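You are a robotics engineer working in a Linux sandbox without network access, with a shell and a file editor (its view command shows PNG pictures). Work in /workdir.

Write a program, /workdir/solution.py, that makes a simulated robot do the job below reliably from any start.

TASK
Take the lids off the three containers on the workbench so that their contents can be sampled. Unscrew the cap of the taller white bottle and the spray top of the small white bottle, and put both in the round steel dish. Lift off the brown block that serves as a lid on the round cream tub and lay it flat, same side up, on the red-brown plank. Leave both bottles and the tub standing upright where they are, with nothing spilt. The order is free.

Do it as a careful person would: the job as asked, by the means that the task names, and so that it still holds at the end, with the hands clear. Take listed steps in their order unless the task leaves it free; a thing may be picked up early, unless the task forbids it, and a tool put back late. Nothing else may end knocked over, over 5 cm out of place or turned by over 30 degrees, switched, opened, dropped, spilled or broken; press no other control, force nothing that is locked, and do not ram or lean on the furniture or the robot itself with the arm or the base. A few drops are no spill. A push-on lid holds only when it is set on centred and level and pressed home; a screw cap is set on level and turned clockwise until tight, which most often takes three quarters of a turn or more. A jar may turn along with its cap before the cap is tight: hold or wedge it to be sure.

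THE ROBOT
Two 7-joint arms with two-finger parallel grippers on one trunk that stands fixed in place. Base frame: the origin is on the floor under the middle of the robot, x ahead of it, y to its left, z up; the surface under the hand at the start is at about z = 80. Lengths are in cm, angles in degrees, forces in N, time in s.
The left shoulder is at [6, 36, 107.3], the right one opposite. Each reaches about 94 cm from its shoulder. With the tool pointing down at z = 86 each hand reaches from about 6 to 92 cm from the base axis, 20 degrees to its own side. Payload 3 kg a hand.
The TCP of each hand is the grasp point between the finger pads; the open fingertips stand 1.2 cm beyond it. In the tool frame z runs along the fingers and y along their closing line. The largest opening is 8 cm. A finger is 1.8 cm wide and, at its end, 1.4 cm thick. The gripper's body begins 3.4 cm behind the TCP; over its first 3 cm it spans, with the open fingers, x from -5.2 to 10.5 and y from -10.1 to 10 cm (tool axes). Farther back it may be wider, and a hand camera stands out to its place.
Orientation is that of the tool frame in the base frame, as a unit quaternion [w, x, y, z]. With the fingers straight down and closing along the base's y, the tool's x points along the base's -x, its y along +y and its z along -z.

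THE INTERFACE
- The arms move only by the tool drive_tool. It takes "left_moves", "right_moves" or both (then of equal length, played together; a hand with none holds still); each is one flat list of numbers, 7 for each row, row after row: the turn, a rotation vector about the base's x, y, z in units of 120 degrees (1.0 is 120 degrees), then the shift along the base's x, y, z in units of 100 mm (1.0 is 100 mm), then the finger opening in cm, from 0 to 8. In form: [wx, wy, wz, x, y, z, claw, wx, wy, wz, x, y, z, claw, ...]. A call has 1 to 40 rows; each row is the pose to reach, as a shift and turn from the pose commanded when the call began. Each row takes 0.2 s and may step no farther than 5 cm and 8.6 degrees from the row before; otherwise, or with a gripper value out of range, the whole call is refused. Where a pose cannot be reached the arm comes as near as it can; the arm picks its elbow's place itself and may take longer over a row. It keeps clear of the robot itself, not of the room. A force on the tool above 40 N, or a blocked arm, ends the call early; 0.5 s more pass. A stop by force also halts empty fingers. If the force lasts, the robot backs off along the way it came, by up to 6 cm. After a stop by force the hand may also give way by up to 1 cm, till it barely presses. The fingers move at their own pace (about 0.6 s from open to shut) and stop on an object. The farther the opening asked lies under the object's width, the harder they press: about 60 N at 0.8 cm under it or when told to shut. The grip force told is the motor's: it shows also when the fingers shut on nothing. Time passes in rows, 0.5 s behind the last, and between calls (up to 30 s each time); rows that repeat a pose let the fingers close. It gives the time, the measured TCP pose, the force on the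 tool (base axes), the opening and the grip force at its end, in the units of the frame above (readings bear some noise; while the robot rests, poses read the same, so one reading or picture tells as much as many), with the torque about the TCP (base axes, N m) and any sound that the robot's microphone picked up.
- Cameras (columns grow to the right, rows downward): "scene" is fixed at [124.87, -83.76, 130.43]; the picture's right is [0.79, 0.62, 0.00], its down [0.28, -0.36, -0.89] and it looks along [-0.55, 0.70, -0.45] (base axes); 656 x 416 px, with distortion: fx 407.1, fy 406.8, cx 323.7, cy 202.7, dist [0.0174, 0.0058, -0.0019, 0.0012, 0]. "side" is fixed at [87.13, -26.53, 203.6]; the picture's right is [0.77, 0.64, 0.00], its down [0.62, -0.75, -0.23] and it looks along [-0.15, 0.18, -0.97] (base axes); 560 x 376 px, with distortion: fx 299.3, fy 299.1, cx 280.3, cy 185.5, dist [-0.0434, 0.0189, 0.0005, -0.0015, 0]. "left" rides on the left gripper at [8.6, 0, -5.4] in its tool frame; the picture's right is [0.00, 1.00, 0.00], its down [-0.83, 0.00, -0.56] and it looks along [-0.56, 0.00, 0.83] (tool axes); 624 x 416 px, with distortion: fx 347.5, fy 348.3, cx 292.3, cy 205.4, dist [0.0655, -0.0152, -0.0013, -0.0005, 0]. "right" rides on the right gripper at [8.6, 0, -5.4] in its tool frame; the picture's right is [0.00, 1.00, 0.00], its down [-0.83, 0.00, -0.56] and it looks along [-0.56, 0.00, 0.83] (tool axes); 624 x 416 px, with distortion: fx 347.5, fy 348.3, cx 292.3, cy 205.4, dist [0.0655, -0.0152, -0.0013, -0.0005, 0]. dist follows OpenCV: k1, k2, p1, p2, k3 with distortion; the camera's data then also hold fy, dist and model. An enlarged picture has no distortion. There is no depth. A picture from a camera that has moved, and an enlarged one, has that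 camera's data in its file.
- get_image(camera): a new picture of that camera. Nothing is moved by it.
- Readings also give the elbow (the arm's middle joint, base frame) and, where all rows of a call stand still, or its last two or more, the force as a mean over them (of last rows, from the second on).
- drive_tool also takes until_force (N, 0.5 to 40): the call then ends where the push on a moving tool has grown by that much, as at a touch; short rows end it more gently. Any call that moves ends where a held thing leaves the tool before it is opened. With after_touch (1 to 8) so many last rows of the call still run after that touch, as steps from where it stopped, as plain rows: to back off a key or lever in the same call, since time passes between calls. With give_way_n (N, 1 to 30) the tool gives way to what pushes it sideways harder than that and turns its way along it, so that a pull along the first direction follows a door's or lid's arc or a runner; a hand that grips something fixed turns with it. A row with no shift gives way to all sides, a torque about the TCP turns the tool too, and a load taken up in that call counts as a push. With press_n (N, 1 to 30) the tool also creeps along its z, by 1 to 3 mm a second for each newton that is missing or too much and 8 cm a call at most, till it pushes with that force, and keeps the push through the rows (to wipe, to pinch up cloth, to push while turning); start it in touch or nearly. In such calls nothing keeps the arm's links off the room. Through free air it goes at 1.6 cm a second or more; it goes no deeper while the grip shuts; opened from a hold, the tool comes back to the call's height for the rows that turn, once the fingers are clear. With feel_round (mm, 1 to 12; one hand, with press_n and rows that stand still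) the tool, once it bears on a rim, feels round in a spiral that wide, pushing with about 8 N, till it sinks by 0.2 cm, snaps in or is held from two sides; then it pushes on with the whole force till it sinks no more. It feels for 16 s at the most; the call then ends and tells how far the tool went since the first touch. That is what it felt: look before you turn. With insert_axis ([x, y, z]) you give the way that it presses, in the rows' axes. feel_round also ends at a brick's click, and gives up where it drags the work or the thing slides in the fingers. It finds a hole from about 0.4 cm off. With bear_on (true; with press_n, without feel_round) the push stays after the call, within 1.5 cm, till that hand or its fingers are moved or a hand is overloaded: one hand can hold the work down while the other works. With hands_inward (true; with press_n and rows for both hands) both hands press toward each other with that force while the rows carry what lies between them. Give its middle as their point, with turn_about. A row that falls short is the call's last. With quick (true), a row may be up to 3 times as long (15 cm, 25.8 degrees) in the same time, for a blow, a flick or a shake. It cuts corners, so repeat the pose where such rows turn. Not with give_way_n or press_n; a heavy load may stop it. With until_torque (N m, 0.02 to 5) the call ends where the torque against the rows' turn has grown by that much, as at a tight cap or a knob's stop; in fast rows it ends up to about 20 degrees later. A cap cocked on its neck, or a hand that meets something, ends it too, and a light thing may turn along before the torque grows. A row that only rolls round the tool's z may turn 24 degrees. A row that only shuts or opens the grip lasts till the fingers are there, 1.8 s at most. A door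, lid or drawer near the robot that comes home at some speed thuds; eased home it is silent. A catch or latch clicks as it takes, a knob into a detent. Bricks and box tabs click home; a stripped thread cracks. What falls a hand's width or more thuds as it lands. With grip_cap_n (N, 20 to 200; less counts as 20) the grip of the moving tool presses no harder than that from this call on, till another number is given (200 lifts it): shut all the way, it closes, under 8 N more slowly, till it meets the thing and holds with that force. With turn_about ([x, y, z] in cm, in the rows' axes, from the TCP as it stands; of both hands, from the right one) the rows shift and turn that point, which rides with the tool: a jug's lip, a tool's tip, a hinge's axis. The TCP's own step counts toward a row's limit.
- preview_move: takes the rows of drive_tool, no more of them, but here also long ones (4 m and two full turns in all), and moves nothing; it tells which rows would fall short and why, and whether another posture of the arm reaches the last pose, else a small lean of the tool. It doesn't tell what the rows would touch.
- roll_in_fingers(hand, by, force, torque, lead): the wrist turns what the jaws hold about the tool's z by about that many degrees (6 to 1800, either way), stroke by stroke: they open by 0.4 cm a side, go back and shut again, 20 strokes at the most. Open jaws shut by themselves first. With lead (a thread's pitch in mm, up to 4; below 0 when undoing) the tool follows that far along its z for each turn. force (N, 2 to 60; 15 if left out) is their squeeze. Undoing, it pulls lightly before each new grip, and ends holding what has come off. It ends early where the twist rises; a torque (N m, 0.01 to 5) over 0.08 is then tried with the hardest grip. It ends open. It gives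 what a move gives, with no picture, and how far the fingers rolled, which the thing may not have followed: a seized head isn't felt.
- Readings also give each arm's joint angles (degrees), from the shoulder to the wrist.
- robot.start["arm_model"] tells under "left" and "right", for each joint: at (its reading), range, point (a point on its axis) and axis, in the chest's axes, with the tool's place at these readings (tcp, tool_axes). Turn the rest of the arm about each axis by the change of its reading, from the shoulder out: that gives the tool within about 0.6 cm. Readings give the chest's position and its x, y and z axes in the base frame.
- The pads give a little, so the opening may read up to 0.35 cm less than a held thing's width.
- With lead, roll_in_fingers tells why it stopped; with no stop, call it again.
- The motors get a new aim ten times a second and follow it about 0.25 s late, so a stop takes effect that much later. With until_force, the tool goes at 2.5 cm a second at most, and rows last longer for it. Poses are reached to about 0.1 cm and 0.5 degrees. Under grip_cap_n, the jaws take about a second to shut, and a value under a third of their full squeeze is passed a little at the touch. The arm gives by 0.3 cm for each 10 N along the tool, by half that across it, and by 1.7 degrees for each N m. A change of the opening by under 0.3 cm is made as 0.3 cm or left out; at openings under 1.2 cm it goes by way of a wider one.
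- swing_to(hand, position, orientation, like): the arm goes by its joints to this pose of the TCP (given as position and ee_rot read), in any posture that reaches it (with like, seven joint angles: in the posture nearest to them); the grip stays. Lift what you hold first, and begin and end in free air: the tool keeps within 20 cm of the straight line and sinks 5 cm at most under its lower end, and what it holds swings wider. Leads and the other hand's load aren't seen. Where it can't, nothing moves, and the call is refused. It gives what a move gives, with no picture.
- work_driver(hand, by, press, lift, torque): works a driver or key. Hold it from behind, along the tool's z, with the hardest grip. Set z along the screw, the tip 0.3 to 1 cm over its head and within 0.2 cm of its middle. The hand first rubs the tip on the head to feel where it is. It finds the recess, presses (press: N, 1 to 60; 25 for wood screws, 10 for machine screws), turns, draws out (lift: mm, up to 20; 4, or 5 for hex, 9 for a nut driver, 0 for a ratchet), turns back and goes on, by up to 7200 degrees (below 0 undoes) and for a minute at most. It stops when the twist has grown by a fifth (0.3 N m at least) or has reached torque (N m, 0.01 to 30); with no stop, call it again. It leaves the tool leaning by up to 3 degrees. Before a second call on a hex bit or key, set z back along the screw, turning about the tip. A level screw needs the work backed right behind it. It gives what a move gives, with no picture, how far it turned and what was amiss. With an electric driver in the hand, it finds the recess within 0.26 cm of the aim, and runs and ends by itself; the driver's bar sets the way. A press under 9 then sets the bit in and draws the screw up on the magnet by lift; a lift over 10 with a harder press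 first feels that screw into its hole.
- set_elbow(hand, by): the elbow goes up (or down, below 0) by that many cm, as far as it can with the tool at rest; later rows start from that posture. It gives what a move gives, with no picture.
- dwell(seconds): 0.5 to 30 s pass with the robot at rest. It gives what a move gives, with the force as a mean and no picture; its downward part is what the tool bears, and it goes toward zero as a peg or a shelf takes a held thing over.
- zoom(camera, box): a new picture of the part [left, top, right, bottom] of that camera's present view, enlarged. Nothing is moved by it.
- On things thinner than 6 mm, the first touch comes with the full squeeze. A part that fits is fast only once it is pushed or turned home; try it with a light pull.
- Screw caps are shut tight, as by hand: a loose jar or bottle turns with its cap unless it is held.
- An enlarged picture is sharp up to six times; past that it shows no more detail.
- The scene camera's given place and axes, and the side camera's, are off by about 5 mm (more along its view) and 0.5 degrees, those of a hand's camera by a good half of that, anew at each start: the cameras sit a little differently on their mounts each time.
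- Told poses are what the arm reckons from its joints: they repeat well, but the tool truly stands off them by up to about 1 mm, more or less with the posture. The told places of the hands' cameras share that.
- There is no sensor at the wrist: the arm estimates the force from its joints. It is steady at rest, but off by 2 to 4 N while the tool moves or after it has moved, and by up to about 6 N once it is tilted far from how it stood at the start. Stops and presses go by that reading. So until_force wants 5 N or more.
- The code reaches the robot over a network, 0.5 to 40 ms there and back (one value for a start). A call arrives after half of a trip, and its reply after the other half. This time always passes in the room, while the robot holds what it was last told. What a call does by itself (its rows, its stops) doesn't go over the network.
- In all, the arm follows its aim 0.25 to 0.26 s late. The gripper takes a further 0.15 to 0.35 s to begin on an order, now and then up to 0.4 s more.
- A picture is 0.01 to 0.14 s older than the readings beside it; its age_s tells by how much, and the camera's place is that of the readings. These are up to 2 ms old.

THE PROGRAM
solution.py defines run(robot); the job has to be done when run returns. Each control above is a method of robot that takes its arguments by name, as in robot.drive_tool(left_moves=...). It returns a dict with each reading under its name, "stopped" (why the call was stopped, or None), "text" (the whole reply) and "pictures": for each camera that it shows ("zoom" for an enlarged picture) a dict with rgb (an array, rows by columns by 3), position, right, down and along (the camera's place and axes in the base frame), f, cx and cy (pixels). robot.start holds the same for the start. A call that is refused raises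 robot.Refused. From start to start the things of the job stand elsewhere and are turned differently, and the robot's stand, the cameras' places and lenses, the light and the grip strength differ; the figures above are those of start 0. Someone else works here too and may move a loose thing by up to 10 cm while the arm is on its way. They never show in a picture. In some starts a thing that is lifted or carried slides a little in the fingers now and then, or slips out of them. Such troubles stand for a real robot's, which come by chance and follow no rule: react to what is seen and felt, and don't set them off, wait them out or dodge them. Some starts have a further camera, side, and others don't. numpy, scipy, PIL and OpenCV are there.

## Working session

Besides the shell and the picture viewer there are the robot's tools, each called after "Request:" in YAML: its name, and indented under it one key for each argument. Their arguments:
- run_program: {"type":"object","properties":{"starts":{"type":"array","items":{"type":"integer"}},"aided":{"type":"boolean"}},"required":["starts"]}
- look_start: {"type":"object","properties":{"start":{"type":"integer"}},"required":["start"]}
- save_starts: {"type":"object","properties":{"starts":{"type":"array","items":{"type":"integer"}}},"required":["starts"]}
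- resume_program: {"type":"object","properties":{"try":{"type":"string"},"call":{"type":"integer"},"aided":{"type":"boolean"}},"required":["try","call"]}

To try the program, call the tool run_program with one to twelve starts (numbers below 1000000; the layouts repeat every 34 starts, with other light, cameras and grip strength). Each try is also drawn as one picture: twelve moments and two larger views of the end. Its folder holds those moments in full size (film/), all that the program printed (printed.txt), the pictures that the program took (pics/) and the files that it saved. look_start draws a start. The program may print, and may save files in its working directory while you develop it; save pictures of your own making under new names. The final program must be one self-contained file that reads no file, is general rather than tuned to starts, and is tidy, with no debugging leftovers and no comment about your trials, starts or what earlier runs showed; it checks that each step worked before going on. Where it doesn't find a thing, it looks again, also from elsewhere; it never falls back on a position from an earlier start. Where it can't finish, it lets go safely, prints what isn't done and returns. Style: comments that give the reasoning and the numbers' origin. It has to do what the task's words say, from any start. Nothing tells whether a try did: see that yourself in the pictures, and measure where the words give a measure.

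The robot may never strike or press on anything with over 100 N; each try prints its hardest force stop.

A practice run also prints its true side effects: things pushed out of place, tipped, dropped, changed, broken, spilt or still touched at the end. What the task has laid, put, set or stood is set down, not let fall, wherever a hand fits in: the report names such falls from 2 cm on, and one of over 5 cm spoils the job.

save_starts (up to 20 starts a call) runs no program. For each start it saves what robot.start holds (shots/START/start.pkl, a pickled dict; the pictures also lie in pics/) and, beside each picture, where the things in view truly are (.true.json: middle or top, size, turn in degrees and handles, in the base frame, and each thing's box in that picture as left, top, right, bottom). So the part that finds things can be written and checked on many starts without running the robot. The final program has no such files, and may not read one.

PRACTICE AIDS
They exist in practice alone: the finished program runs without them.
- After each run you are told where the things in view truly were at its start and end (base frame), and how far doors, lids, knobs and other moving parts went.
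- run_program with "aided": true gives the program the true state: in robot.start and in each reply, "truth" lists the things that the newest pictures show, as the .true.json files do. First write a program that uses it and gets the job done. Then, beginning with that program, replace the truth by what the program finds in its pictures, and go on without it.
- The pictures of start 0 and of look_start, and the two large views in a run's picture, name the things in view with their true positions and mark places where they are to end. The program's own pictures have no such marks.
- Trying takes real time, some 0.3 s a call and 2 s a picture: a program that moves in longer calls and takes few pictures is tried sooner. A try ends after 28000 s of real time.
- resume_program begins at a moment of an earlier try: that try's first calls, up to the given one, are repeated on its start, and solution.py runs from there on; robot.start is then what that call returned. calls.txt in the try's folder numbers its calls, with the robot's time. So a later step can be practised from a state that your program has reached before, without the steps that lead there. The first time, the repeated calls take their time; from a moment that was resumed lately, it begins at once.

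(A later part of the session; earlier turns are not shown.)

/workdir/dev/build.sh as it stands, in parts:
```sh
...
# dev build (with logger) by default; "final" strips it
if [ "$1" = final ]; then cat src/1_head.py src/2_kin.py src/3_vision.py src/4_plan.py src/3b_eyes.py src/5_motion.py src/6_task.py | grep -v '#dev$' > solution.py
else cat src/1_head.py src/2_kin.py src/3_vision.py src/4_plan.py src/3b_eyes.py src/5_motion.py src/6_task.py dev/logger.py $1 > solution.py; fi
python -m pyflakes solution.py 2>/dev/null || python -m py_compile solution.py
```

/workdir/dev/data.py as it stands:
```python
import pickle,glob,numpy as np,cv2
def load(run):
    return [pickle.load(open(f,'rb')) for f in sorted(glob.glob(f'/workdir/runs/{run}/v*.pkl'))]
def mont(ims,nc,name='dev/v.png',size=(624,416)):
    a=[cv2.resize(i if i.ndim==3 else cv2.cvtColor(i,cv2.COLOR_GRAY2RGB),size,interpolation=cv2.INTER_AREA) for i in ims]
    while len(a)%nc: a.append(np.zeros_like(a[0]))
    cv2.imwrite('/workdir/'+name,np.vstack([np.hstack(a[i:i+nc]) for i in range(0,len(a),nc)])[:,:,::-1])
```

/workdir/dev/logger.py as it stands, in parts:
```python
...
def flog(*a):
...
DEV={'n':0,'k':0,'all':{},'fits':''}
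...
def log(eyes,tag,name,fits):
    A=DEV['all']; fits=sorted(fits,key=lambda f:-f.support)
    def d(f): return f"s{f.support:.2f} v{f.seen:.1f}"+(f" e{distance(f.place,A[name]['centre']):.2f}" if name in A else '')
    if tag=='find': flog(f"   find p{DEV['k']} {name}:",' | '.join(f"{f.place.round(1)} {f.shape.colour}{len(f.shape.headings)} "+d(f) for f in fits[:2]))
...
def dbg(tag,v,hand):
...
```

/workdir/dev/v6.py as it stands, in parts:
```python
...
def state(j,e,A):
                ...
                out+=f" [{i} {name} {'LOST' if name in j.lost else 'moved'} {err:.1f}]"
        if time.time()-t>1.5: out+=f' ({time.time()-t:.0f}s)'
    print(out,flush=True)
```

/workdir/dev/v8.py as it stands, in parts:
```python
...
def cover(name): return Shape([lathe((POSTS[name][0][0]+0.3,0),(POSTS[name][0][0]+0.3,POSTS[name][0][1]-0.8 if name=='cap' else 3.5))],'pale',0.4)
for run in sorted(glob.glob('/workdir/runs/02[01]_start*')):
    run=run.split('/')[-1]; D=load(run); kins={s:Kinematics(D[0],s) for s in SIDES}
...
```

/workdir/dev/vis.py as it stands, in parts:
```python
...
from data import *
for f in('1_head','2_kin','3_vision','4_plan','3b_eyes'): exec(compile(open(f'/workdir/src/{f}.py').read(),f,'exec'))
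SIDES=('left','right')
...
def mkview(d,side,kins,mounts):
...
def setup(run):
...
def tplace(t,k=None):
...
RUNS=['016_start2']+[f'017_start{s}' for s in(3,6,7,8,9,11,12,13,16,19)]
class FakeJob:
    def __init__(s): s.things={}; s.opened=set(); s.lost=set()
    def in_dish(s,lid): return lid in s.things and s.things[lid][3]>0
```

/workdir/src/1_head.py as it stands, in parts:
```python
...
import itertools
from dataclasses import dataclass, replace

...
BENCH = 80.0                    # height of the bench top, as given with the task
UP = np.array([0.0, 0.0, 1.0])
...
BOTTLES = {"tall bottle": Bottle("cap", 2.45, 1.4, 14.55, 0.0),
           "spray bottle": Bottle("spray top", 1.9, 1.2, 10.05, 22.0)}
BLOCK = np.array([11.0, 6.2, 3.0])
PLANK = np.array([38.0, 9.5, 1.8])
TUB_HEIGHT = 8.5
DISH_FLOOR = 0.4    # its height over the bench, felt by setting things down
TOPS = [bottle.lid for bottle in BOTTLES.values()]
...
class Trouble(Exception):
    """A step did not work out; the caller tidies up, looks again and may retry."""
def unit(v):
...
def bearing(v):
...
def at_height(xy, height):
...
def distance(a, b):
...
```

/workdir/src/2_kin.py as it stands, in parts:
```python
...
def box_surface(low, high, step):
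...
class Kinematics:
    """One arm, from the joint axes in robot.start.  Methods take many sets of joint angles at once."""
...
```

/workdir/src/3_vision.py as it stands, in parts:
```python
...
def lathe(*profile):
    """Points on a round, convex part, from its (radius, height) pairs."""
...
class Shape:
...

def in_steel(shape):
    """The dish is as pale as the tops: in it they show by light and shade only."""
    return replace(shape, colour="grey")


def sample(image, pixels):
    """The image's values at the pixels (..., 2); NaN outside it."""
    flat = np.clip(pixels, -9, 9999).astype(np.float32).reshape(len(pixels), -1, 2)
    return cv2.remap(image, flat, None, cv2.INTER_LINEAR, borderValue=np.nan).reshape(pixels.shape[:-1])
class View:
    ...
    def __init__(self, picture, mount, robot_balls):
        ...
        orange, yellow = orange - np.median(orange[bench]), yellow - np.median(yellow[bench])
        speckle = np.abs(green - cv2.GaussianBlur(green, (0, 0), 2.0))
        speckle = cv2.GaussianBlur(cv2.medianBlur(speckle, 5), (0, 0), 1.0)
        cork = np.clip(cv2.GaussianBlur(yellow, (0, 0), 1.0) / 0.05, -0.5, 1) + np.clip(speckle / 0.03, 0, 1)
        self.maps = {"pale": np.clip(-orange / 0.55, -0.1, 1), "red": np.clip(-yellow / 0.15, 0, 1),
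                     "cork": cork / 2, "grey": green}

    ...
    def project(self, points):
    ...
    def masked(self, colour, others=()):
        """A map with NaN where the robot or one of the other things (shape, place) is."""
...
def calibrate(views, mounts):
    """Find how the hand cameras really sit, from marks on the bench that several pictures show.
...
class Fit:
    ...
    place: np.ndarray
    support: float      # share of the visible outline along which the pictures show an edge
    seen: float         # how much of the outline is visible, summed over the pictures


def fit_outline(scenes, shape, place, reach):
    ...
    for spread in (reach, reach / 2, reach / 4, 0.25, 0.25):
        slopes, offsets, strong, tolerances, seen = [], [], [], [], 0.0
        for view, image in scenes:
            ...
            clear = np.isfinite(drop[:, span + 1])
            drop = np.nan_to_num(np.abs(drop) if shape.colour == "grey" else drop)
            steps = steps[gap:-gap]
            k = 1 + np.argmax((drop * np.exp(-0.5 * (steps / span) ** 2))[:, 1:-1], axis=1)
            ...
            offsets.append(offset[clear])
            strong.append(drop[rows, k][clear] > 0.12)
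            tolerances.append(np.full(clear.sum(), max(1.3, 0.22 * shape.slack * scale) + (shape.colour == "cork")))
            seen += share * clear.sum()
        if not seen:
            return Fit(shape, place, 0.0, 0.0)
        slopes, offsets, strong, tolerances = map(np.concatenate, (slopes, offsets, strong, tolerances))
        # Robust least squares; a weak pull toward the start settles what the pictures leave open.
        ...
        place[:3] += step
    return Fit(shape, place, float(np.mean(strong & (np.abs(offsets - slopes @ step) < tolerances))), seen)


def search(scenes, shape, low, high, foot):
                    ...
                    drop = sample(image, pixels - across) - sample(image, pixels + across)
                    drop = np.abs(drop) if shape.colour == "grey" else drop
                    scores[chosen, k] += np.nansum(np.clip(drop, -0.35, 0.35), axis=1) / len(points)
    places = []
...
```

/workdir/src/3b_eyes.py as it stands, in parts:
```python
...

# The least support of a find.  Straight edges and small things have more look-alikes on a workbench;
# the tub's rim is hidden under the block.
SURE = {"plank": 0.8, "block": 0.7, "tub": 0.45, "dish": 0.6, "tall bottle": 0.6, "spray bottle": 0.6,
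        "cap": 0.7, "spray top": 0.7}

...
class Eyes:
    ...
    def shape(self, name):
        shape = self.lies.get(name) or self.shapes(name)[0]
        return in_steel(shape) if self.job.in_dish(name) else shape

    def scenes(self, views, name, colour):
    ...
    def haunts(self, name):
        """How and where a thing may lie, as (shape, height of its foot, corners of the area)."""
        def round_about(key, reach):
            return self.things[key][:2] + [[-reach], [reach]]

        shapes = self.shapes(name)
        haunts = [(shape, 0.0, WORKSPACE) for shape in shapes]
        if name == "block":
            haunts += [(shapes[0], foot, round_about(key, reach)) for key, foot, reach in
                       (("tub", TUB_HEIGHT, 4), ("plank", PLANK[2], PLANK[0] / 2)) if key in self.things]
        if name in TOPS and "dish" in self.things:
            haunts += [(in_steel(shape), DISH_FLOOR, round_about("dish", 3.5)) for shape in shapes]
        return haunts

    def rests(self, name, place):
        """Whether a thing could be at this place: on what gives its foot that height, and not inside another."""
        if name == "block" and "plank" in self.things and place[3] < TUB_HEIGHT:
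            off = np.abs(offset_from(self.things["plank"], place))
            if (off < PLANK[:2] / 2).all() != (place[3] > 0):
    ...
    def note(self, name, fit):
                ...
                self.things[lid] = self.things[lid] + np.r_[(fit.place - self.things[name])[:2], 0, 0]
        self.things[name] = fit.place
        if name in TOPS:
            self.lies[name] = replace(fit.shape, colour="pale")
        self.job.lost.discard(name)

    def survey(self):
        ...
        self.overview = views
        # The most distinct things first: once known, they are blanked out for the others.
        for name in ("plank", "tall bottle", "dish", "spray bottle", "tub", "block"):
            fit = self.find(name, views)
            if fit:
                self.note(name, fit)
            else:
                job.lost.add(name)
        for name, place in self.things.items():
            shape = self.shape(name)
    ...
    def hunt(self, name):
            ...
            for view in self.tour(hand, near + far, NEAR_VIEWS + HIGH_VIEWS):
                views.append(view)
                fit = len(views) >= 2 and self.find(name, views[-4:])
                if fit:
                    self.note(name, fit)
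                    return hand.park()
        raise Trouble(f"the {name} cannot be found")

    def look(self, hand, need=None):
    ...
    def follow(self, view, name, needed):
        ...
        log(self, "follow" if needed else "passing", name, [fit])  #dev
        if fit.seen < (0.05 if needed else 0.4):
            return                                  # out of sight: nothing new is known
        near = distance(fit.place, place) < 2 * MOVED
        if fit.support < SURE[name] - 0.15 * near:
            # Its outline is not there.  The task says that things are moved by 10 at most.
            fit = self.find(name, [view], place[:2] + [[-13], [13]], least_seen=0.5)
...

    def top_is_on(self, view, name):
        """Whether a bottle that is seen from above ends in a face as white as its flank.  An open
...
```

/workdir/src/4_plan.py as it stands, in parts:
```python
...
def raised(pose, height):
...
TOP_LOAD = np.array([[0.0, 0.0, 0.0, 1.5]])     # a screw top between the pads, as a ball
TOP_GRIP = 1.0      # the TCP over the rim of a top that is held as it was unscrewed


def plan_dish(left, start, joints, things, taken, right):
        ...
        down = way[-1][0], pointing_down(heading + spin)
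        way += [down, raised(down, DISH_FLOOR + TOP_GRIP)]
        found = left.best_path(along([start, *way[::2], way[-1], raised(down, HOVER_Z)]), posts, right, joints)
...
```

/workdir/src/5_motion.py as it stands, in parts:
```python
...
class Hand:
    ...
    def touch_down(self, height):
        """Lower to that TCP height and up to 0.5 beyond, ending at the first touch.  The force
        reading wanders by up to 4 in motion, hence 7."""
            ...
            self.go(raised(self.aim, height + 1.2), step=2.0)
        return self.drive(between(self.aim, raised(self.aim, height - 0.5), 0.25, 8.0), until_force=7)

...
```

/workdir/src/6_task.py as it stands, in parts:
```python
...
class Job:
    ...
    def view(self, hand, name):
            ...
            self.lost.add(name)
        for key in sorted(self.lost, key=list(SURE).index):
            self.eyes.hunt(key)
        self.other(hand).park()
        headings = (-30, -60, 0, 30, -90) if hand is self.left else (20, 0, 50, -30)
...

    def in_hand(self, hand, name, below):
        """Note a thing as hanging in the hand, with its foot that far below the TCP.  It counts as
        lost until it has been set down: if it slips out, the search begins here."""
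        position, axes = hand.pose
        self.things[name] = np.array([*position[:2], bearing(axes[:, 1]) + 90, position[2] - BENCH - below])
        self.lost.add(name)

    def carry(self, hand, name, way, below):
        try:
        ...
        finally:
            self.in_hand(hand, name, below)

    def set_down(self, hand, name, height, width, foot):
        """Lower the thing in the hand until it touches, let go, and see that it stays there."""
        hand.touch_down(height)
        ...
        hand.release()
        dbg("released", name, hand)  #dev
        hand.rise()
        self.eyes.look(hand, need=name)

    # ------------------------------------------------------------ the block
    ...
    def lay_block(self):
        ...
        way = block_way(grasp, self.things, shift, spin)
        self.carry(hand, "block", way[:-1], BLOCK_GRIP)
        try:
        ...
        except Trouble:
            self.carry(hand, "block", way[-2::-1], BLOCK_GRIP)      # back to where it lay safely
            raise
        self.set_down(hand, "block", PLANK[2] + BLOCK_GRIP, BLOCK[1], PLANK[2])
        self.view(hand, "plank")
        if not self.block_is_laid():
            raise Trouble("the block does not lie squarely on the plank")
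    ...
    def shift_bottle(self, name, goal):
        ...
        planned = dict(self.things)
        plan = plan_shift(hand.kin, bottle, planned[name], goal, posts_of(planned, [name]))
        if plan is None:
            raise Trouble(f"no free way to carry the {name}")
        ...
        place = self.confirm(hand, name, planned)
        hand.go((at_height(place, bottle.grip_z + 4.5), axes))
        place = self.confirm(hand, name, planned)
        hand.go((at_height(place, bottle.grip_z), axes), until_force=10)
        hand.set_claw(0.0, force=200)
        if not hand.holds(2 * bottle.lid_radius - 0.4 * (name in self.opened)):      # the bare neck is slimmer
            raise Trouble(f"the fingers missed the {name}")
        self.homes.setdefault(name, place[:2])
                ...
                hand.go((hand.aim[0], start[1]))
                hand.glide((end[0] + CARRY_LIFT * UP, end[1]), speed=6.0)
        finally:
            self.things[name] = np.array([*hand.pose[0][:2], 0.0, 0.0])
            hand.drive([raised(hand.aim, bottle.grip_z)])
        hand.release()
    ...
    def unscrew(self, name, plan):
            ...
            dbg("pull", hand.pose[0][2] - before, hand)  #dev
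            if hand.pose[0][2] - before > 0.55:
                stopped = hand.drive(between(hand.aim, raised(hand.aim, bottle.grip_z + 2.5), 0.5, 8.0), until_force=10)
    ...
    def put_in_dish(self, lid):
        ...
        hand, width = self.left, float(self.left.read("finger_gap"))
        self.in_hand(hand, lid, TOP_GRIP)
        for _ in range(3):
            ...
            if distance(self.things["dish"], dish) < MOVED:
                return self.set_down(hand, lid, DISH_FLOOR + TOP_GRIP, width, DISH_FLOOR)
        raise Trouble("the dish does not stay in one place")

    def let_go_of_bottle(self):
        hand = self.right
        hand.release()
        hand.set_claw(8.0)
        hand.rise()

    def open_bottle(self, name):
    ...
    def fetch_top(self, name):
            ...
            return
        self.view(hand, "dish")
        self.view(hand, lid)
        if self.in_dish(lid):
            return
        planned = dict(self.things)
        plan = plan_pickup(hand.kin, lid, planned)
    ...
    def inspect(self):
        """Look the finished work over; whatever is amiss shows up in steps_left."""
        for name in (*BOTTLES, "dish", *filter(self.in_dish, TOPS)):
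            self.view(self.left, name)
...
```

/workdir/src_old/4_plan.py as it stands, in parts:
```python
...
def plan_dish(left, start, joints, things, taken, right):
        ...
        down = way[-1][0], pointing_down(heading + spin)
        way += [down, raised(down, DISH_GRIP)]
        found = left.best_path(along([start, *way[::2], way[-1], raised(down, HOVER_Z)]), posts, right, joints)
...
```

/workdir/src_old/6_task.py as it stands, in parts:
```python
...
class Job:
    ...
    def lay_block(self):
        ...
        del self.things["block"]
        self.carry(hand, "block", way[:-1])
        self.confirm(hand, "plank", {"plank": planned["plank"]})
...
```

View /workdir/dev/v.png

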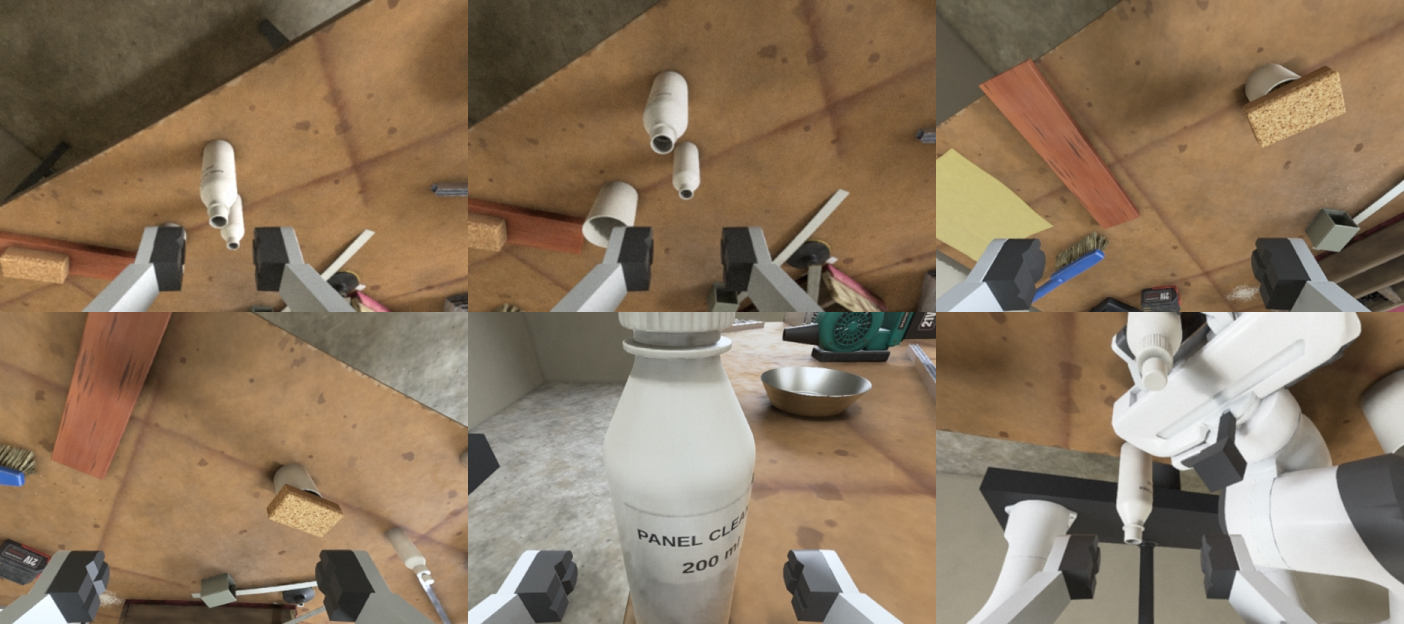

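```bash
cd /workdir && cat > dev/ed.py <<'EOF'
def sub(f,*pairs):
    f='/workdir/src/'+f+'.py'; s=open(f).read()
    for a,b in zip(pairs[::2],pairs[1::2]):
        assert s.count(a)==1,(f,s.count(a),a); s=s.replace(a,b)
    open(f,'w').write(s)
EOF
cd dev && python - <<'EOF'
from ed import sub
sub('3_vision',
'''def in_steel(shape):
    """The dish is as pale as the tops: in it they show by light and shade only."""
    return replace(shape, colour="grey")


''','',
'''

def sample(image''','''
# What a top in the dish may cover, where its place is known from the hand that set it down.  The
# spray top is held at a slant, and shifts by up to 1 as it rights itself.
COVERS = {"cap": Shape([lathe((1.9, 0), (1.9, 2.0))], "pale", 0.4), "spray top": Shape([lathe((2.3, 0), (2.3, 3.3))], "pale", 0.4)}


def sample(image''',
'''        speckle = np.abs(green - cv2.GaussianBlur(green, (0, 0), 2.0))
        speckle = cv2.GaussianBlur(cv2.medianBlur(speckle, 5), (0, 0), 1.0)
''','''        sharp = np.abs(green - cv2.GaussianBlur(green, (0, 0), 2.0))
        speckle = cv2.GaussianBlur(cv2.medianBlur(sharp, 5), (0, 0), 1.0)
''',
'''"cork": cork / 2, "grey": green}''','''"cork": cork / 2, "grey": green, "sharp": sharp}''',
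'''    support: float      # share of the visible outline along which the pictures show an edge
    seen: float         # how much of the outline is visible, summed over the pictures
''','''    support: float      # share of the visible outline along which the pictures show an edge
    seen: float         # how much of the outline is visible, summed over the pictures
    blank: float = 0.0  # share of the visible outline that has the thing's colour on both sides
''',
'slopes, offsets, strong, tolerances, seen = [], [], [], [], 0.0','slopes, offsets, strong, blank, tolerances, seen = [], [], [], [], [], 0.0',
'''            drop = np.nan_to_num(np.abs(drop) if shape.colour == "grey" else drop)
''','''            drop = np.nan_to_num(drop)
''',
'''            strong.append(drop[rows, k][clear] > 0.12)
''','''            strong.append(drop[rows, k][clear] > 0.12)
            blank.append(~(profile[clear] < 0.5).any(1))
''',
'slopes, offsets, strong, tolerances = map(np.concatenate, (slopes, offsets, strong, tolerances))','slopes, offsets, strong, blank, tolerances = map(np.concatenate, (slopes, offsets, strong, blank, tolerances))',
'''    return Fit(shape, place, float(np.mean(strong & (np.abs(offsets - slopes @ step) < tolerances))), seen)
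''','''    matched = strong & (np.abs(offsets - slopes @ step) < tolerances)
    return Fit(shape, place, float(matched.mean()), seen, float(np.mean(blank & ~matched)))
''',
'''                    drop = np.abs(drop) if shape.colour == "grey" else drop
''','')
sub('1_head','from dataclasses import dataclass, replace','from dataclasses import dataclass')
sub('3b_eyes',
'''# The least support of a find.  Straight edges and small things have more look-alikes on a workbench;
# the tub's rim is hidden under the block.
SURE = {"plank": 0.8, "block": 0.7, "tub": 0.45, "dish": 0.6, "tall bottle": 0.6, "spray bottle": 0.6,
        "cap": 0.7, "spray top": 0.7}''','''# The least support of a find; straight edges and small things have more look-alikes on a workbench.
# The most distinct things come first: once known, they are blanked out for the others.
SURE = {"plank": 0.8, "tall bottle": 0.6, "dish": 0.6, "spray bottle": 0.6, "block": 0.7, "tub": 0.6,
        "cap": 0.7, "spray top": 0.7}''',
'''        shape = self.lies.get(name) or self.shapes(name)[0]
        return in_steel(shape) if self.job.in_dish(name) else shape
''','''        return COVERS[name] if self.job.in_dish(name) else self.lies.get(name) or self.shapes(name)[0]
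''',
'''        def round_about(key, reach):
            return self.things[key][:2] + [[-reach], [reach]]

        shapes = self.shapes(name)
        haunts = [(shape, 0.0, WORKSPACE) for shape in shapes]
        if name == "block":
            haunts += [(shapes[0], foot, round_about(key, reach)) for key, foot, reach in
                       (("tub", TUB_HEIGHT, 4), ("plank", PLANK[2], PLANK[0] / 2)) if key in self.things]
        if name in TOPS and "dish" in self.things:
            haunts += [(in_steel(shape), DISH_FLOOR, round_about("dish", 3.5)) for shape in shapes]
        return haunts
''','''        shapes = self.shapes(name)
        haunts = [(shape, 0.0, WORKSPACE) for shape in shapes]
        if name == "block":
            haunts.append((shapes[0], TUB_HEIGHT, WORKSPACE))
        if name in ("block", *TOPS) and "plank" in self.things:
            haunts += [(shape, PLANK[2], self.things["plank"][:2] + PLANK[0] * np.array([[-0.5], [0.5]])) for shape in shapes]
        return haunts
''',
'''        if name == "block" and "plank" in self.things and place[3] < TUB_HEIGHT:
''','''        if name in ("block", *TOPS) and "plank" in self.things and place[3] < TUB_HEIGHT:
''',
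'''        if name in TOPS and "dish" in self.things:
            out = distance(place, self.things["dish"])
            if out > 3.8 if place[3] > 0 else out < 5.0:
                return False
''','''        if name in TOPS and "dish" in self.things and distance(place, self.things["dish"]) < 5.0:
            return False
''',
'''        self.things[name] = fit.place
        if name in TOPS:
            self.lies[name] = replace(fit.shape, colour="pale")
''','''        if name == "block" and fit.place[3] == TUB_HEIGHT:
            # The block hides most of the tub, but shows where that is.
            if not self.job.knows("tub") or distance(self.things["tub"], fit.place) > 3.0:
                self.things["tub"] = np.r_[fit.place[:2], 0.0, 0.0]
                self.job.lost.discard("tub")
        self.things[name] = fit.place
        if name in TOPS:
            self.lies[name] = fit.shape
''',
'''        # The most distinct things first: once known, they are blanked out for the others.
        for name in ("plank", "tall bottle", "dish", "spray bottle", "tub", "block"):
            fit = self.find(name, views)
            if fit:
                self.note(name, fit)
            else:
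                job.lost.add(name)
''','''        for name in SURE:
            if name not in TOPS and not job.knows(name):
                job.lost.add(name)
                fit = self.find(name, views)
                if fit:
                    self.note(name, fit)
''',
'''                views.append(view)
                fit = len(views) >= 2 and self.find(name, views[-4:])
                if fit:
                    self.note(name, fit)
                    return hand.park()
''','''                views.append(view)
                fit = len(views) >= 2 and self.find(name, views[-4:])
                if fit:
                    self.note(name, fit)
                if fit or name in TOPS and self.finds_in_dish(view, name):
                    return
''',
'''        if fit.seen < (0.05 if needed else 0.4):
            return                                  # out of sight: nothing new is known
        near = distance(fit.place, place) < 2 * MOVED
        if fit.support < SURE[name] - 0.15 * near:
''','''        if fit.seen * (1 - fit.blank) < (0.05 if needed else 0.4):
            return                                  # out of sight, or against the pale floor: nothing new is known
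        near = distance(fit.place, place) < 2 * MOVED
        if fit.support < ((SURE[name] - 0.1) * (1 - fit.blank) if near else SURE[name]):
''',
'''    def top_is_on(''','''    def finds_in_dish(self, view, lid):
        """Whether a top lies in the dish; its place is noted if it was not known.  The steel is as
        pale as the tops, but shades smoothly: a top's sharp edges cover a tenth of the floor."""
        if not self.job.knows("dish"):
            return False
        floor = box_surface((-3.2, -3.2, 0), (3.2, 3.2, 0), 0.1)
        floor = at_height(self.things["dish"], DISH_FLOOR) + floor[np.linalg.norm(floor, axis=1) < 3.2]
        sharp = sample(self.scenes([view], lid, "sharp")[0][1], view.project(floor)) > 0.05
        log(self, "dish", lid, sharp.mean())  #dev
        # From low down, the rim and the floor's own edge would get in the way.
        if sharp.mean() < 0.02 or unit(view.position - floor[0])[2] < 0.75:
            return False
        if not self.job.in_dish(lid):
            self.things[lid] = np.r_[floor[sharp, :2].mean(0), 0.0, DISH_FLOOR]
            self.job.lost.discard(lid)
        return True

    def top_is_on(''')
sub('4_plan',
'''TOP_GRIP = 1.0      # the TCP over the rim of a top that is held as it was unscrewed
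''','''DISH_GRIP = DISH_FLOOR + 1.5    # TCP height for setting a top down; the fingertips stay just off the floor
''','raised(down, DISH_FLOOR + TOP_GRIP)','raised(down, DISH_GRIP)')
sub('5_motion','and up to 0.5 beyond, ending','and up to 0.2 beyond, ending','raised(self.aim, height - 0.5), 0.25, 8.0)','raised(self.aim, height - 0.2), 0.16, 8.0)')
s=open('/workdir/src/6_task.py').read()
s=s.replace(', TOP_GRIP)',')').replace('way[:-1], BLOCK_GRIP)','way[:-1])').replace('way[-2::-1], BLOCK_GRIP)','way[-2::-1])')
open('/workdir/src/6_task.py','w').write(s)
sub('6_task',
'''        for key in sorted(self.lost, key=list(SURE).index):
            self.eyes.hunt(key)
''','''        for key in SURE:
            if key in self.lost and (key == name or key not in TOPS):
                self.eyes.hunt(key)
''',
'''    def in_hand(self, hand, name, below):
        """Note a thing as hanging in the hand, with its foot that far below the TCP.  It counts as
        lost until it has been set down: if it slips out, the search begins here."""
        position, axes = hand.pose
        self.things[name] = np.array([*position[:2], bearing(axes[:, 1]) + 90, position[2] - BENCH - below])
        self.lost.add(name)

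    def carry(self, hand, name, way, below):''','''    def in_hand(self, hand, name):
        """Note a thing as hanging in the hand.  It counts as lost until it has been set down: if it
        slips out, the search begins here."""
        position, axes = hand.pose
        foot = position[2] - BENCH - (BLOCK_GRIP if name == "block" else 1.0)
        self.things[name] = np.array([*position[:2], bearing(axes[:, 1]) + 90, foot])
        self.lost.add(name)

    def carry(self, hand, name, way):''',
'self.in_hand(hand, name, below)','self.in_hand(hand, name)',
'''let go, and see that it stays there."""''','''let go and rise."""''',
'''        dbg("released", name, hand)  #dev
        hand.rise()
        self.eyes.look(hand, need=name)
''','''        hand.rise()
''',
'''PLANK[2] + BLOCK_GRIP, BLOCK[1], PLANK[2])
''','''PLANK[2] + BLOCK_GRIP, BLOCK[1], PLANK[2])
        self.eyes.look(hand, need="block")
''',
'''        plan = plan_shift(hand.kin, bottle, planned[name], goal, posts_of(planned, [name]))
''','''        bare = name in self.opened      # then it is taken by the neck: slimmer, and with the shoulder just below
        height, width = bottle.grip_z + 0.25 * bare, 2 * bottle.lid_radius - 0.4 * bare
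        plan = plan_shift(hand.kin, bottle, planned[name], goal, posts_of(planned, [name]))
''',
'''        hand.go((at_height(place, bottle.grip_z + 4.5), axes))
        place = self.confirm(hand, name, planned)
        hand.go((at_height(place, bottle.grip_z), axes), until_force=10)
        hand.set_claw(0.0, force=200)
        if not hand.holds(2 * bottle.lid_radius - 0.4 * (name in self.opened)):      # the bare neck is slimmer
''','''        hand.go((at_height(place, height + 4.5), axes))
        place = self.confirm(hand, name, planned)
        hand.go((at_height(place, height), axes), until_force=10)
        hand.set_claw(0.0, force=200)
        if not hand.holds(width):
''',
'hand.glide((end[0] + CARRY_LIFT * UP, end[1]), speed=6.0)','hand.glide(raised(end, height + CARRY_LIFT), speed=6.0)',
'hand.drive([raised(hand.aim, bottle.grip_z)])','hand.drive([raised(hand.aim, height)])',
'hand.pose[0][2] - before > 0.55','hand.pose[0][2] - before > 0.48',
'''                return self.set_down(hand, lid, DISH_FLOOR + TOP_GRIP, width, DISH_FLOOR)
        raise Trouble("the dish does not stay in one place")
''','''                break
        else:
            raise Trouble("the dish does not stay in one place")
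        self.set_down(hand, lid, DISH_GRIP, width, DISH_FLOOR)
        if not self.eyes.finds_in_dish(self.eyes.look(hand, need="dish"), lid):
            self.lost.add(lid)
            raise Trouble(f"the {lid} does not show in the dish")
''',
'''        self.view(hand, "dish")
        self.view(hand, lid)
        if self.in_dish(lid):
            return
        planned''','''        if self.eyes.finds_in_dish(self.view(hand, "dish"), lid):
            return
        if not self.knows(lid):
            self.eyes.hunt(lid)
        if self.in_dish(lid):
            return
        self.view(hand, lid)
        planned''',
'''            if key in self.lost and (key == name or key not in TOPS):''','''            if key in self.lost and key not in TOPS:''',
'''(*BOTTLES, "dish", *filter(self.in_dish, TOPS))''','''(*BOTTLES, "dish")''')
s=open('logger.py').read()
s=s.replace("    A=DEV['all']; fits","    if tag=='dish': return flog(f\"     p{DEV['k']} sharp {name} s{fits:.3f} v1\")\n    A=DEV['all']; fits").replace('f"s{f.support:.2f} v{f.seen:.1f}"','f"s{f.support/max(.01,1-f.blank*(tag!=\'find\')):.2f} v{f.seen:.1f}"')
open('logger.py','w').write(s)
s=open('vis.py').read()
s=s.replace("    def in_dish(s,lid): return lid in s.things and s.things[lid][3]>0","    def knows(s,n): return n in s.things and n not in s.lost\n    def in_dish(s,lid): return lid in TOPS and s.knows(lid) and s.things[lid][3]==DISH_FLOOR\ndef log(e,tag,name,fits):\n    e.last_fits=fits if tag=='dish' else sorted(fits,key=lambda f:-f.support)\ndef setup2(run):\n    D=load(run); kins={s:Kinematics(D[0],s) for s in SIDES}; mounts=D[9]['mounts'].copy()\n    return D,kins,mounts,[mkview(d,d['side'],kins,mounts) for d in D[1:9]]")
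open('vis.py','w').write(s)
EOF
cat > v5.py <<'EOF'
from vis import *
import glob
for run in [r.split('/')[-1] for r in sorted(glob.glob('/workdir/runs/02[01]_start*'))][int(sys.argv[1])::2]+RUNS[int(sys.argv[1])::2]:
    if run in RUNS: D,kins,mounts,V=setup(run); calibrate(V,mounts)
    else: D,kins,mounts,V=setup2(run)
    A=D[1]['all']; j=FakeJob(); e=Eyes(j); out=run[9:]
    for n in SURE:
        if n in j.things:
            f=fit_outline(e.scenes(V,n,'pale'),e.shape(n),j.things[n],.6); out+=f" | {n[:3]} {distance(f.place,A[n]['centre']):.2f} s{f.support:.2f}"; continue
        t=time.time(); f=e.find(n,V)
        if n in TOPS:
            w=e.last_fits[:1]; out+=f" | {n[:3]} "+''.join(f"w{g.support:.2f}@{g.place[:2].round()}" for g in w)+f" {time.time()-t:.0f}s"; continue
        if f: e.note(n,f)
        wrong=[g.support for g in e.last_fits if distance(g.place,A[n]['centre'])>2.5 or abs(g.place[3]-tplace(A[n])[3])>1]
        out+=f" | {n[:3]} "+(f"{distance(f.place,A[n]['centre']):.2f} s{f.support:.2f}" if f else 'NONE')+f" w{max(wrong,default=0):.2f}"
    print(out,flush=True)
EOF
(python v5.py 0 > o0.txt 2>&1 & python v5.py 1 > o1.txt 2>&1; wait; cat o0.txt o1.txt)
```

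```text
13 | pla 0.08 s0.93 w0.74 | tal 0.09 s0.83 w0.31 | dis 0.12 s0.89 w0.19 | spr 0.07 s0.86 w0.23 | blo 0.18 s0.96 w0.58 | tub 0.04 s0.98 | cap w0.50@[86. 39.] 4s | spr w0.64@[86. 39.] 10s
17 | pla 0.11 s0.98 w0.73 | tal 0.09 s0.86 w0.30 | dis 0.15 s0.91 w0.13 | spr 0.10 s0.91 w0.12 | blo 0.04 s0.87 w0.49 | tub 0.15 s0.96 | cap w0.42@[81. 44.] 3s | spr w0.60@[81. 44.] 10s
20 | pla 0.10 s0.95 w0.77 | tal 0.14 s0.90 w0.31 | dis 0.24 s0.91 w0.31 | spr 0.18 s0.79 w0.12 | blo 0.16 s0.93 w0.57 | tub 0.17 s0.95 | cap w0.47@[81. 44.] 4s | spr w0.53@[81. 44.] 10s
22 | pla 0.03 s0.94 w0.73 | tal 0.21 s0.86 w0.19 | dis 0.13 s0.83 w0.00 | spr 0.19 s0.82 w0.29 | blo 0.09 s0.96 w0.57 | tub 0.13 s0.95 | cap w0.49@[86. 39.] 4s | spr w0.66@[86. 39.] 10s
24 | pla 0.30 s0.94 w0.80 | tal 0.33 s0.86 w0.34 | dis 0.21 s0.90 w0.24 | spr 0.27 s0.87 w0.25 | blo 0.10 s0.89 w0.64 | tub 0.28 s0.91 | cap w0.51@[86. 44.] 4s | spr w0.76@[87. 44.] 11s
2 | pla 0.02 s1.00 w0.75 | tal 0.16 s0.91 w0.30 | dis 0.13 s0.89 w0.12 | spr 0.18 s0.93 w0.25 | blo 0.04 s0.94 w0.54 | tub 0.18 s0.97 | cap w0.50@[86. 39.] 4s | spr w0.65@[86. 39.] 11s
6 | pla 0.10 s0.98 w0.73 | tal 0.10 s0.81 w0.30 | dis 0.17 s0.88 w0.30 | spr 0.10 s0.96 w0.26 | blo 0.08 s0.97 w0.56 | tub 0.16 s0.93 | cap w0.52@[86. 44.] 3s | spr w0.72@[86. 44.] 9s
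8 | pla 0.09 s1.00 w0.73 | tal 0.12 s0.90 w0.30 | dis 0.12 s0.97 w0.18 | spr 0.07 s0.95 w0.26 | blo 0.06 s0.97 w0.66 | tub 0.13 s0.90 | cap w0.40@[92. 35.] 4s | spr w0.39@[97. 28.] 11s
11 | pla 0.18 s1.00 w0.77 | tal 0.10 s0.88 w0.33 | dis 0.30 s0.95 w0.12 | spr 0.13 s0.89 w0.00 | blo 0.09 s0.87 w0.56 | tub 0.22 s0.96 | cap w0.53@[86. 44.] 4s | spr w0.69@[86. 44.] 13s
13 | pla 0.05 s0.93 w0.76 | tal 0.08 s0.84 w0.32 | dis 0.13 s0.86 w0.11 | spr 0.06 s0.86 w0.21 | blo 0.17 s0.95 w0.59 | tub 0.02 s0.98 | cap w0.48@[86. 39.] 4s | spr w0.66@[86. 39.] 12s
19 | pla 0.11 s0.98 w0.68 | tal 0.14 s0.86 w0.18 | dis 0.04 s0.95 w0.20 | spr 0.18 s0.94 w0.26 | blo 0.13 s0.98 w0.57 | tub 0.19 s0.92 | cap w0.52@[86. 49.] 4s | spr w0.77@[86. 49.] 10s
15 | pla 0.05 s0.96 w0.68 | tal 0.09 s0.94 w0.21 | dis 0.21 s0.87 w0.00 | spr 0.09 s0.91 w0.26 | blo 0.10 s0.97 w0.71 | tub 0.15 s0.94 | cap w0.55@[91. 44.] 4s | spr w0.63@[91. 44.] 10s
18 | pla 0.10 s0.97 w0.79 | tal 0.15 s0.88 w0.28 | dis 0.21 s0.92 w0.29 | spr 0.19 s0.91 w0.25 | blo 0.18 s0.90 w0.49 | tub 0.20 s0.92 | cap w0.50@[81. 49.] 4s | spr w0.77@[81. 49.] 10s
21 | pla 0.12 s1.00 w0.79 | tal 0.17 s0.95 w0.21 | dis 0.28 s0.93 w0.17 | spr 0.22 s0.89 w0.16 | blo 0.15 s0.87 w0.58 | tub 0.17 s0.99 | cap w0.44@[83. 44.] 3s | spr w0.57@[81. 39.] 10s
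23 | pla 0.11 s0.92 w0.72 | tal 0.11 s0.96 w0.21 | dis 0.05 s0.87 w0.00 | spr 0.09 s0.94 w0.27 | blo 0.03 s0.96 w0.64 | tub 0.10 s0.94 | cap w0.47@[86. 39.] 4s | spr w0.64@[86. 39.] 11s
3 | pla 0.12 s1.00 w0.78 | tal 0.01 s0.83 w0.25 | dis 0.37 s0.89 w0.27 | spr 0.11 s0.88 w0.00 | blo 0.05 s0.83 w0.56 | tub 0.07 s0.91 | cap w0.45@[81. 49.] 4s | spr w0.53@[81. 49.] 9s
7 | pla 0.05 s1.00 w0.76 | tal 0.04 s0.90 w0.19 | dis 0.33 s0.85 w0.22 | spr 0.03 s1.00 w0.27 | blo 0.05 s0.91 w0.49 | tub 0.07 s0.91 | cap w0.51@[91. 44.] 4s | spr w0.66@[91. 44.] 10s
9 | pla 0.23 s1.00 w0.76 | tal 0.19 s0.83 w0.25 | dis 0.16 s0.92 w0.25 | spr 0.08 s0.96 w0.21 | blo 0.07 s0.88 w0.61 | tub 0.23 s0.95 | cap w0.50@[81. 49.] 6s | spr w0.72@[81. 49.] 10s
12 | pla 0.13 s0.96 w0.74 | tal 0.16 s0.95 w0.32 | dis 0.12 s0.94 w0.08 | spr 0.20 s0.92 w0.00 | blo 0.06 s0.96 w0.43 | tub 0.16 s0.97 | cap w0.49@[86. 39.] 4s | spr w0.65@[86. 39.] 12s
16 | pla 0.10 s0.97 w0.75 | tal 0.31 s0.92 w0.26 | dis 0.27 s0.83 w0.11 | spr 0.30 s0.93 w0.26 | blo 0.55 s0.91 w0.52 | tub 0.32 s0.93 | cap w0.51@[91. 44.] 3s | spr w0.72@[91. 44.] 10s
```

```bash
cd /workdir/dev && cat > v9.py <<'EOF'
from v6 import *
for run in ('021_start24','021_start18','021_start22','020_start13'):
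    D,kins,mounts,V=setup2(run); j=FakeJob(); e=Eyes(j); state(j,e,D[1]['all'])
    for W in (V,V[1:3]):
      for n in TOPS:
        e.find(n,W,np.array([[75,30],[98,55]])); print(run,len(W),n,[f"{g.place[:3].round()} s{g.support:.2f} b{g.blank:.2f} v{g.seen:.1f}" for g in e.last_fits[:2]])
D,kins,mounts,V=setup('015_start2'); calibrate(V,mounts); j=FakeJob(); e=Eyes(j)
for i,d in enumerate(D):
    if i>=20 and d['side']=='left' and i<34:
        A=d['all']; state(j,e,A); v=mkview(d,'left',kins,mounts); c=np.array(A['cap']['centre'])
        e.find('cap',[v],c[:2]+[[-13],[13]],0.5); print(i,c,A['cap']['yaw'],A['cap']['tilt'],[f"{g.place[:3].round(1)} {len(g.shape.headings)} s{g.support:.2f} b{g.blank:.2f} v{g.seen:.1f}" for g in e.last_fits[:2]])
EOF
python v9.py
```

```text
021_start24 8 cap ['[86. 44. 68.] s0.51 b0.09 v5.0', '[87. 44.  0.] s0.51 b0.06 v4.7']
021_start24 8 spray top ['[87. 44. 48.] s0.76 b0.06 v4.7', '[87. 45. 49.] s0.66 b0.09 v4.3']
021_start24 2 cap ['[87. 44.  0.] s0.46 b0.09 v2.0', '[86. 44. 66.] s0.44 b0.10 v2.0']
021_start24 2 spray top ['[87. 44. 48.] s0.79 b0.08 v2.0', '[ 91.  52. 253.] s0.64 b0.17 v2.0']
021_start18 8 cap ['[ 81.  49. 141.] s0.50 b0.11 v4.6', '[81. 49.  0.] s0.50 b0.10 v4.7']
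021_start18 8 spray top ['[81. 49. 53.] s0.77 b0.07 v4.5', '[81. 49.  0.] s0.52 b0.06 v4.5']
021_start18 2 cap ['[ 80.  49. 151.] s0.46 b0.15 v2.0', '[81. 49.  0.] s0.43 b0.10 v2.0']
021_start18 2 spray top ['[81. 49. 50.] s0.75 b0.09 v2.0', '[ 82.  50. 252.] s0.65 b0.18 v2.0']
021_start22 8 cap ['[86. 39.  0.] s0.49 b0.14 v5.0', '[86. 39. 65.] s0.46 b0.13 v5.0']
021_start22 8 spray top ['[86. 39. 44.] s0.65 b0.16 v5.0', '[89. 43. 50.] s0.55 b0.22 v4.5']
021_start22 2 cap ['[85. 39. 55.] s0.53 b0.13 v2.0', '[86. 39.  0.] s0.48 b0.11 v2.0']
021_start22 2 spray top ['[86. 39. 48.] s0.78 b0.08 v2.0', '[ 95.  55. 253.] s0.60 b0.14 v2.0']
020_start13 8 cap ['[86. 39.  0.] s0.50 b0.13 v4.6', '[86. 39. 36.] s0.42 b0.13 v4.4']
020_start13 8 spray top ['[86. 39. 46.] s0.64 b0.17 v4.5', '[ 88.  42. 252.] s0.58 b0.26 v4.3']
020_start13 2 cap ['[86. 39.  0.] s0.47 b0.13 v2.0', '[86. 38. 59.] s0.45 b0.12 v2.0']
020_start13 2 spray top ['[86. 39. 48.] s0.78 b0.08 v2.0', '[ 95.  55. 254.] s0.64 b0.16 v2.0']
20 [81.  18.5 81.4] 112.0 90 ['[82.  18.7  0. ] 1 s0.95 b0.00 v0.6', '[81.3 19.  92.5] 6 s0.61 b0.03 v0.7']
21 [81.  18.5 81.4] 112.0 90 ['[81.2 18.7 20.7] 6 s1.00 b0.00 v1.0', '[81.2 18.6 20.7] 6 s1.00 b0.00 v1.0']
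22 [81.  18.5 81.4] 112.0 90 ['[81.2 18.7 20.6] 6 s1.00 b0.00 v1.0', '[81.2 18.7 20.6] 6 s1.00 b0.00 v1.0']
23 [81.  18.5 81.4] 112.0 90 ['[81.2 18.6 19.9] 6 s1.00 b0.00 v1.0', '[81.2 18.6 20. ] 6 s1.00 b0.00 v1.0']
24 [81.  18.5 81.4] 112.0 90 ['[81.2 18.6 20.4] 6 s1.00 b0.00 v1.0', '[81.2 18.7 20.4] 6 s1.00 b0.00 v1.0']
26 [81.  18.5 81.4] 112.0 90 ['[81.2 18.7 26.5] 6 s0.91 b0.09 v0.6', '[81.6 18.7  0. ] 1 s0.73 b0.07 v0.6']
27 [81.  18.5 81.4] 112.0 90 ['[81.4 18.9 86.4] 6 s0.36 b0.15 v0.5', '[82.6 19.4 89.9] 6 s0.33 b0.26 v0.6']
28 [81.  18.5 81.4] 112.0 90 ['[81.9 18.1  0. ] 1 s1.00 b0.00 v0.6', '[81.  18.6 27.6] 6 s0.97 b0.00 v0.6']
29 [81.  18.5 81.4] 112.0 90 ['[81.2 18.6 21.9] 6 s1.00 b0.00 v1.0', '[81.7 18.3  0. ] 1 s0.96 b0.00 v1.0']
```

```bash
cd /workdir/dev && python - <<'EOF'
from ed import sub
sub('3b_eyes',
'''        if name in TOPS and "dish" in self.things and distance(place, self.things["dish"]) < 5.0:
            return False
''','''        if name in TOPS:        # not under the dish, nor some pale thing that lay there before
            if "dish" in self.things and distance(place, self.things["dish"]) < 5.0 or not self.is_bare(place, 0.5):
                return False
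''',
'''    def is_bare(self, spot):
        """Whether the survey showed bench all round a spot, but for where the known things stood."""
        ring = at_height(spot, 0) + lathe((2.0, 0), (4.0, 0))[::4]
''','''    def is_bare(self, spot, radius=4.0):
        """Whether the survey showed bench all round a spot, but for where the known things stand."""
        ring = at_height(spot, 0) + lathe((radius / 2, 0), (radius, 0))[::4]
''','"cap": 0.7, "spray top": 0.7}','"cap": 0.75, "spray top": 0.75}')
EOF
cat > v10.py <<'EOF'
from v6 import *
ims=[]
for run in ('021_start24','021_start18','021_start21','020_start13'):
    D,kins,mounts,V=setup2(run); j=FakeJob(); e=Eyes(j); state(j,e,D[1]['all']); e.overview=V
    g=np.stack(np.meshgrid(np.arange(40,102,.25),np.arange(82,-64,-.25),80.,indexing='ij'),-1)[:,:,0]
    S=np.array([sample(v.masked('pale'),v.project(g)) for v in V])
    im=np.zeros(g.shape[:2]+(3,),np.uint8); im[np.isfinite(S).any(0)]=(90,90,90); im[(S<.3).any(0)]=(200,150,80)
    t=time.time()
    for x in range(44,100,3):
        for y in range(-10,60,3):
            if e.is_bare(np.array([x,y])): cv2.circle(im,(int((82-y)*4),(x-40)*4),2,(0,90,0),-1)
    for n,p in j.things.items(): cv2.circle(im,(int((82-p[1])*4),int((p[0]-40)*4)),6,(255,0,0),1)
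    ims.append(im); print((time.time()-t)/19/24)
mont(ims,2,size=(584,248))
EOF
python v10.py
```

```text
0.003802807707535593
0.004573703335042585
0.0036560417267314173
0.0035194393835569684
```

View /workdir/dev/v.png

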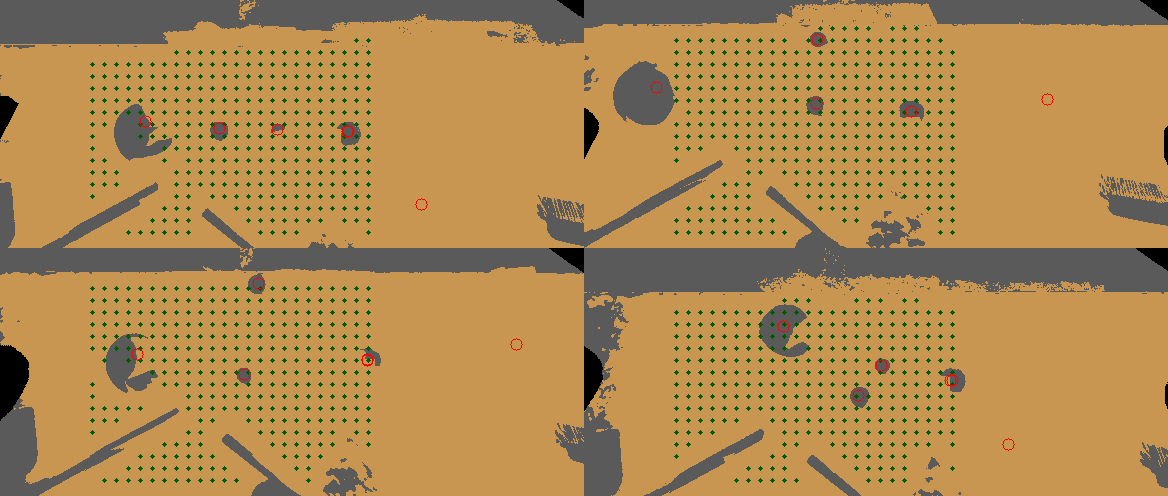

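```bash
cd /workdir/dev && cat > v10.py <<'EOF'
from v6 import *
ims=[]
for run in ('021_start24','021_start18','021_start21','020_start13','021_start17','021_start23'):
    D,kins,mounts,V=setup2(run); j=FakeJob(); e=Eyes(j); state(j,e,D[1]['all']); e.overview=V
    g=np.stack(np.meshgrid(np.arange(40,102,.25),np.arange(82,-64,-.25),80.,indexing='ij'),-1)[:,:,0]
    oth=[(e.shape(k),p) for k,p in j.things.items() if k!='plank']
    S=np.array([sample(v.masked('pale',oth),v.project(g)) for v in V])
    n=np.isfinite(S).sum(0); b=(S<.3).sum(0); f=b/np.maximum(n,1)
    im=np.zeros(g.shape[:2]+(3,),np.uint8); im[n>0]=(90,90,90); im[f>0]=(0,0,200); im[f>.5]=(0,160,0); im[f>.74]=(200,150,80)
    ims.append(im)
mont(ims,2,size=(584,248))
EOF
python v10.py
```

```text
(no output)
```

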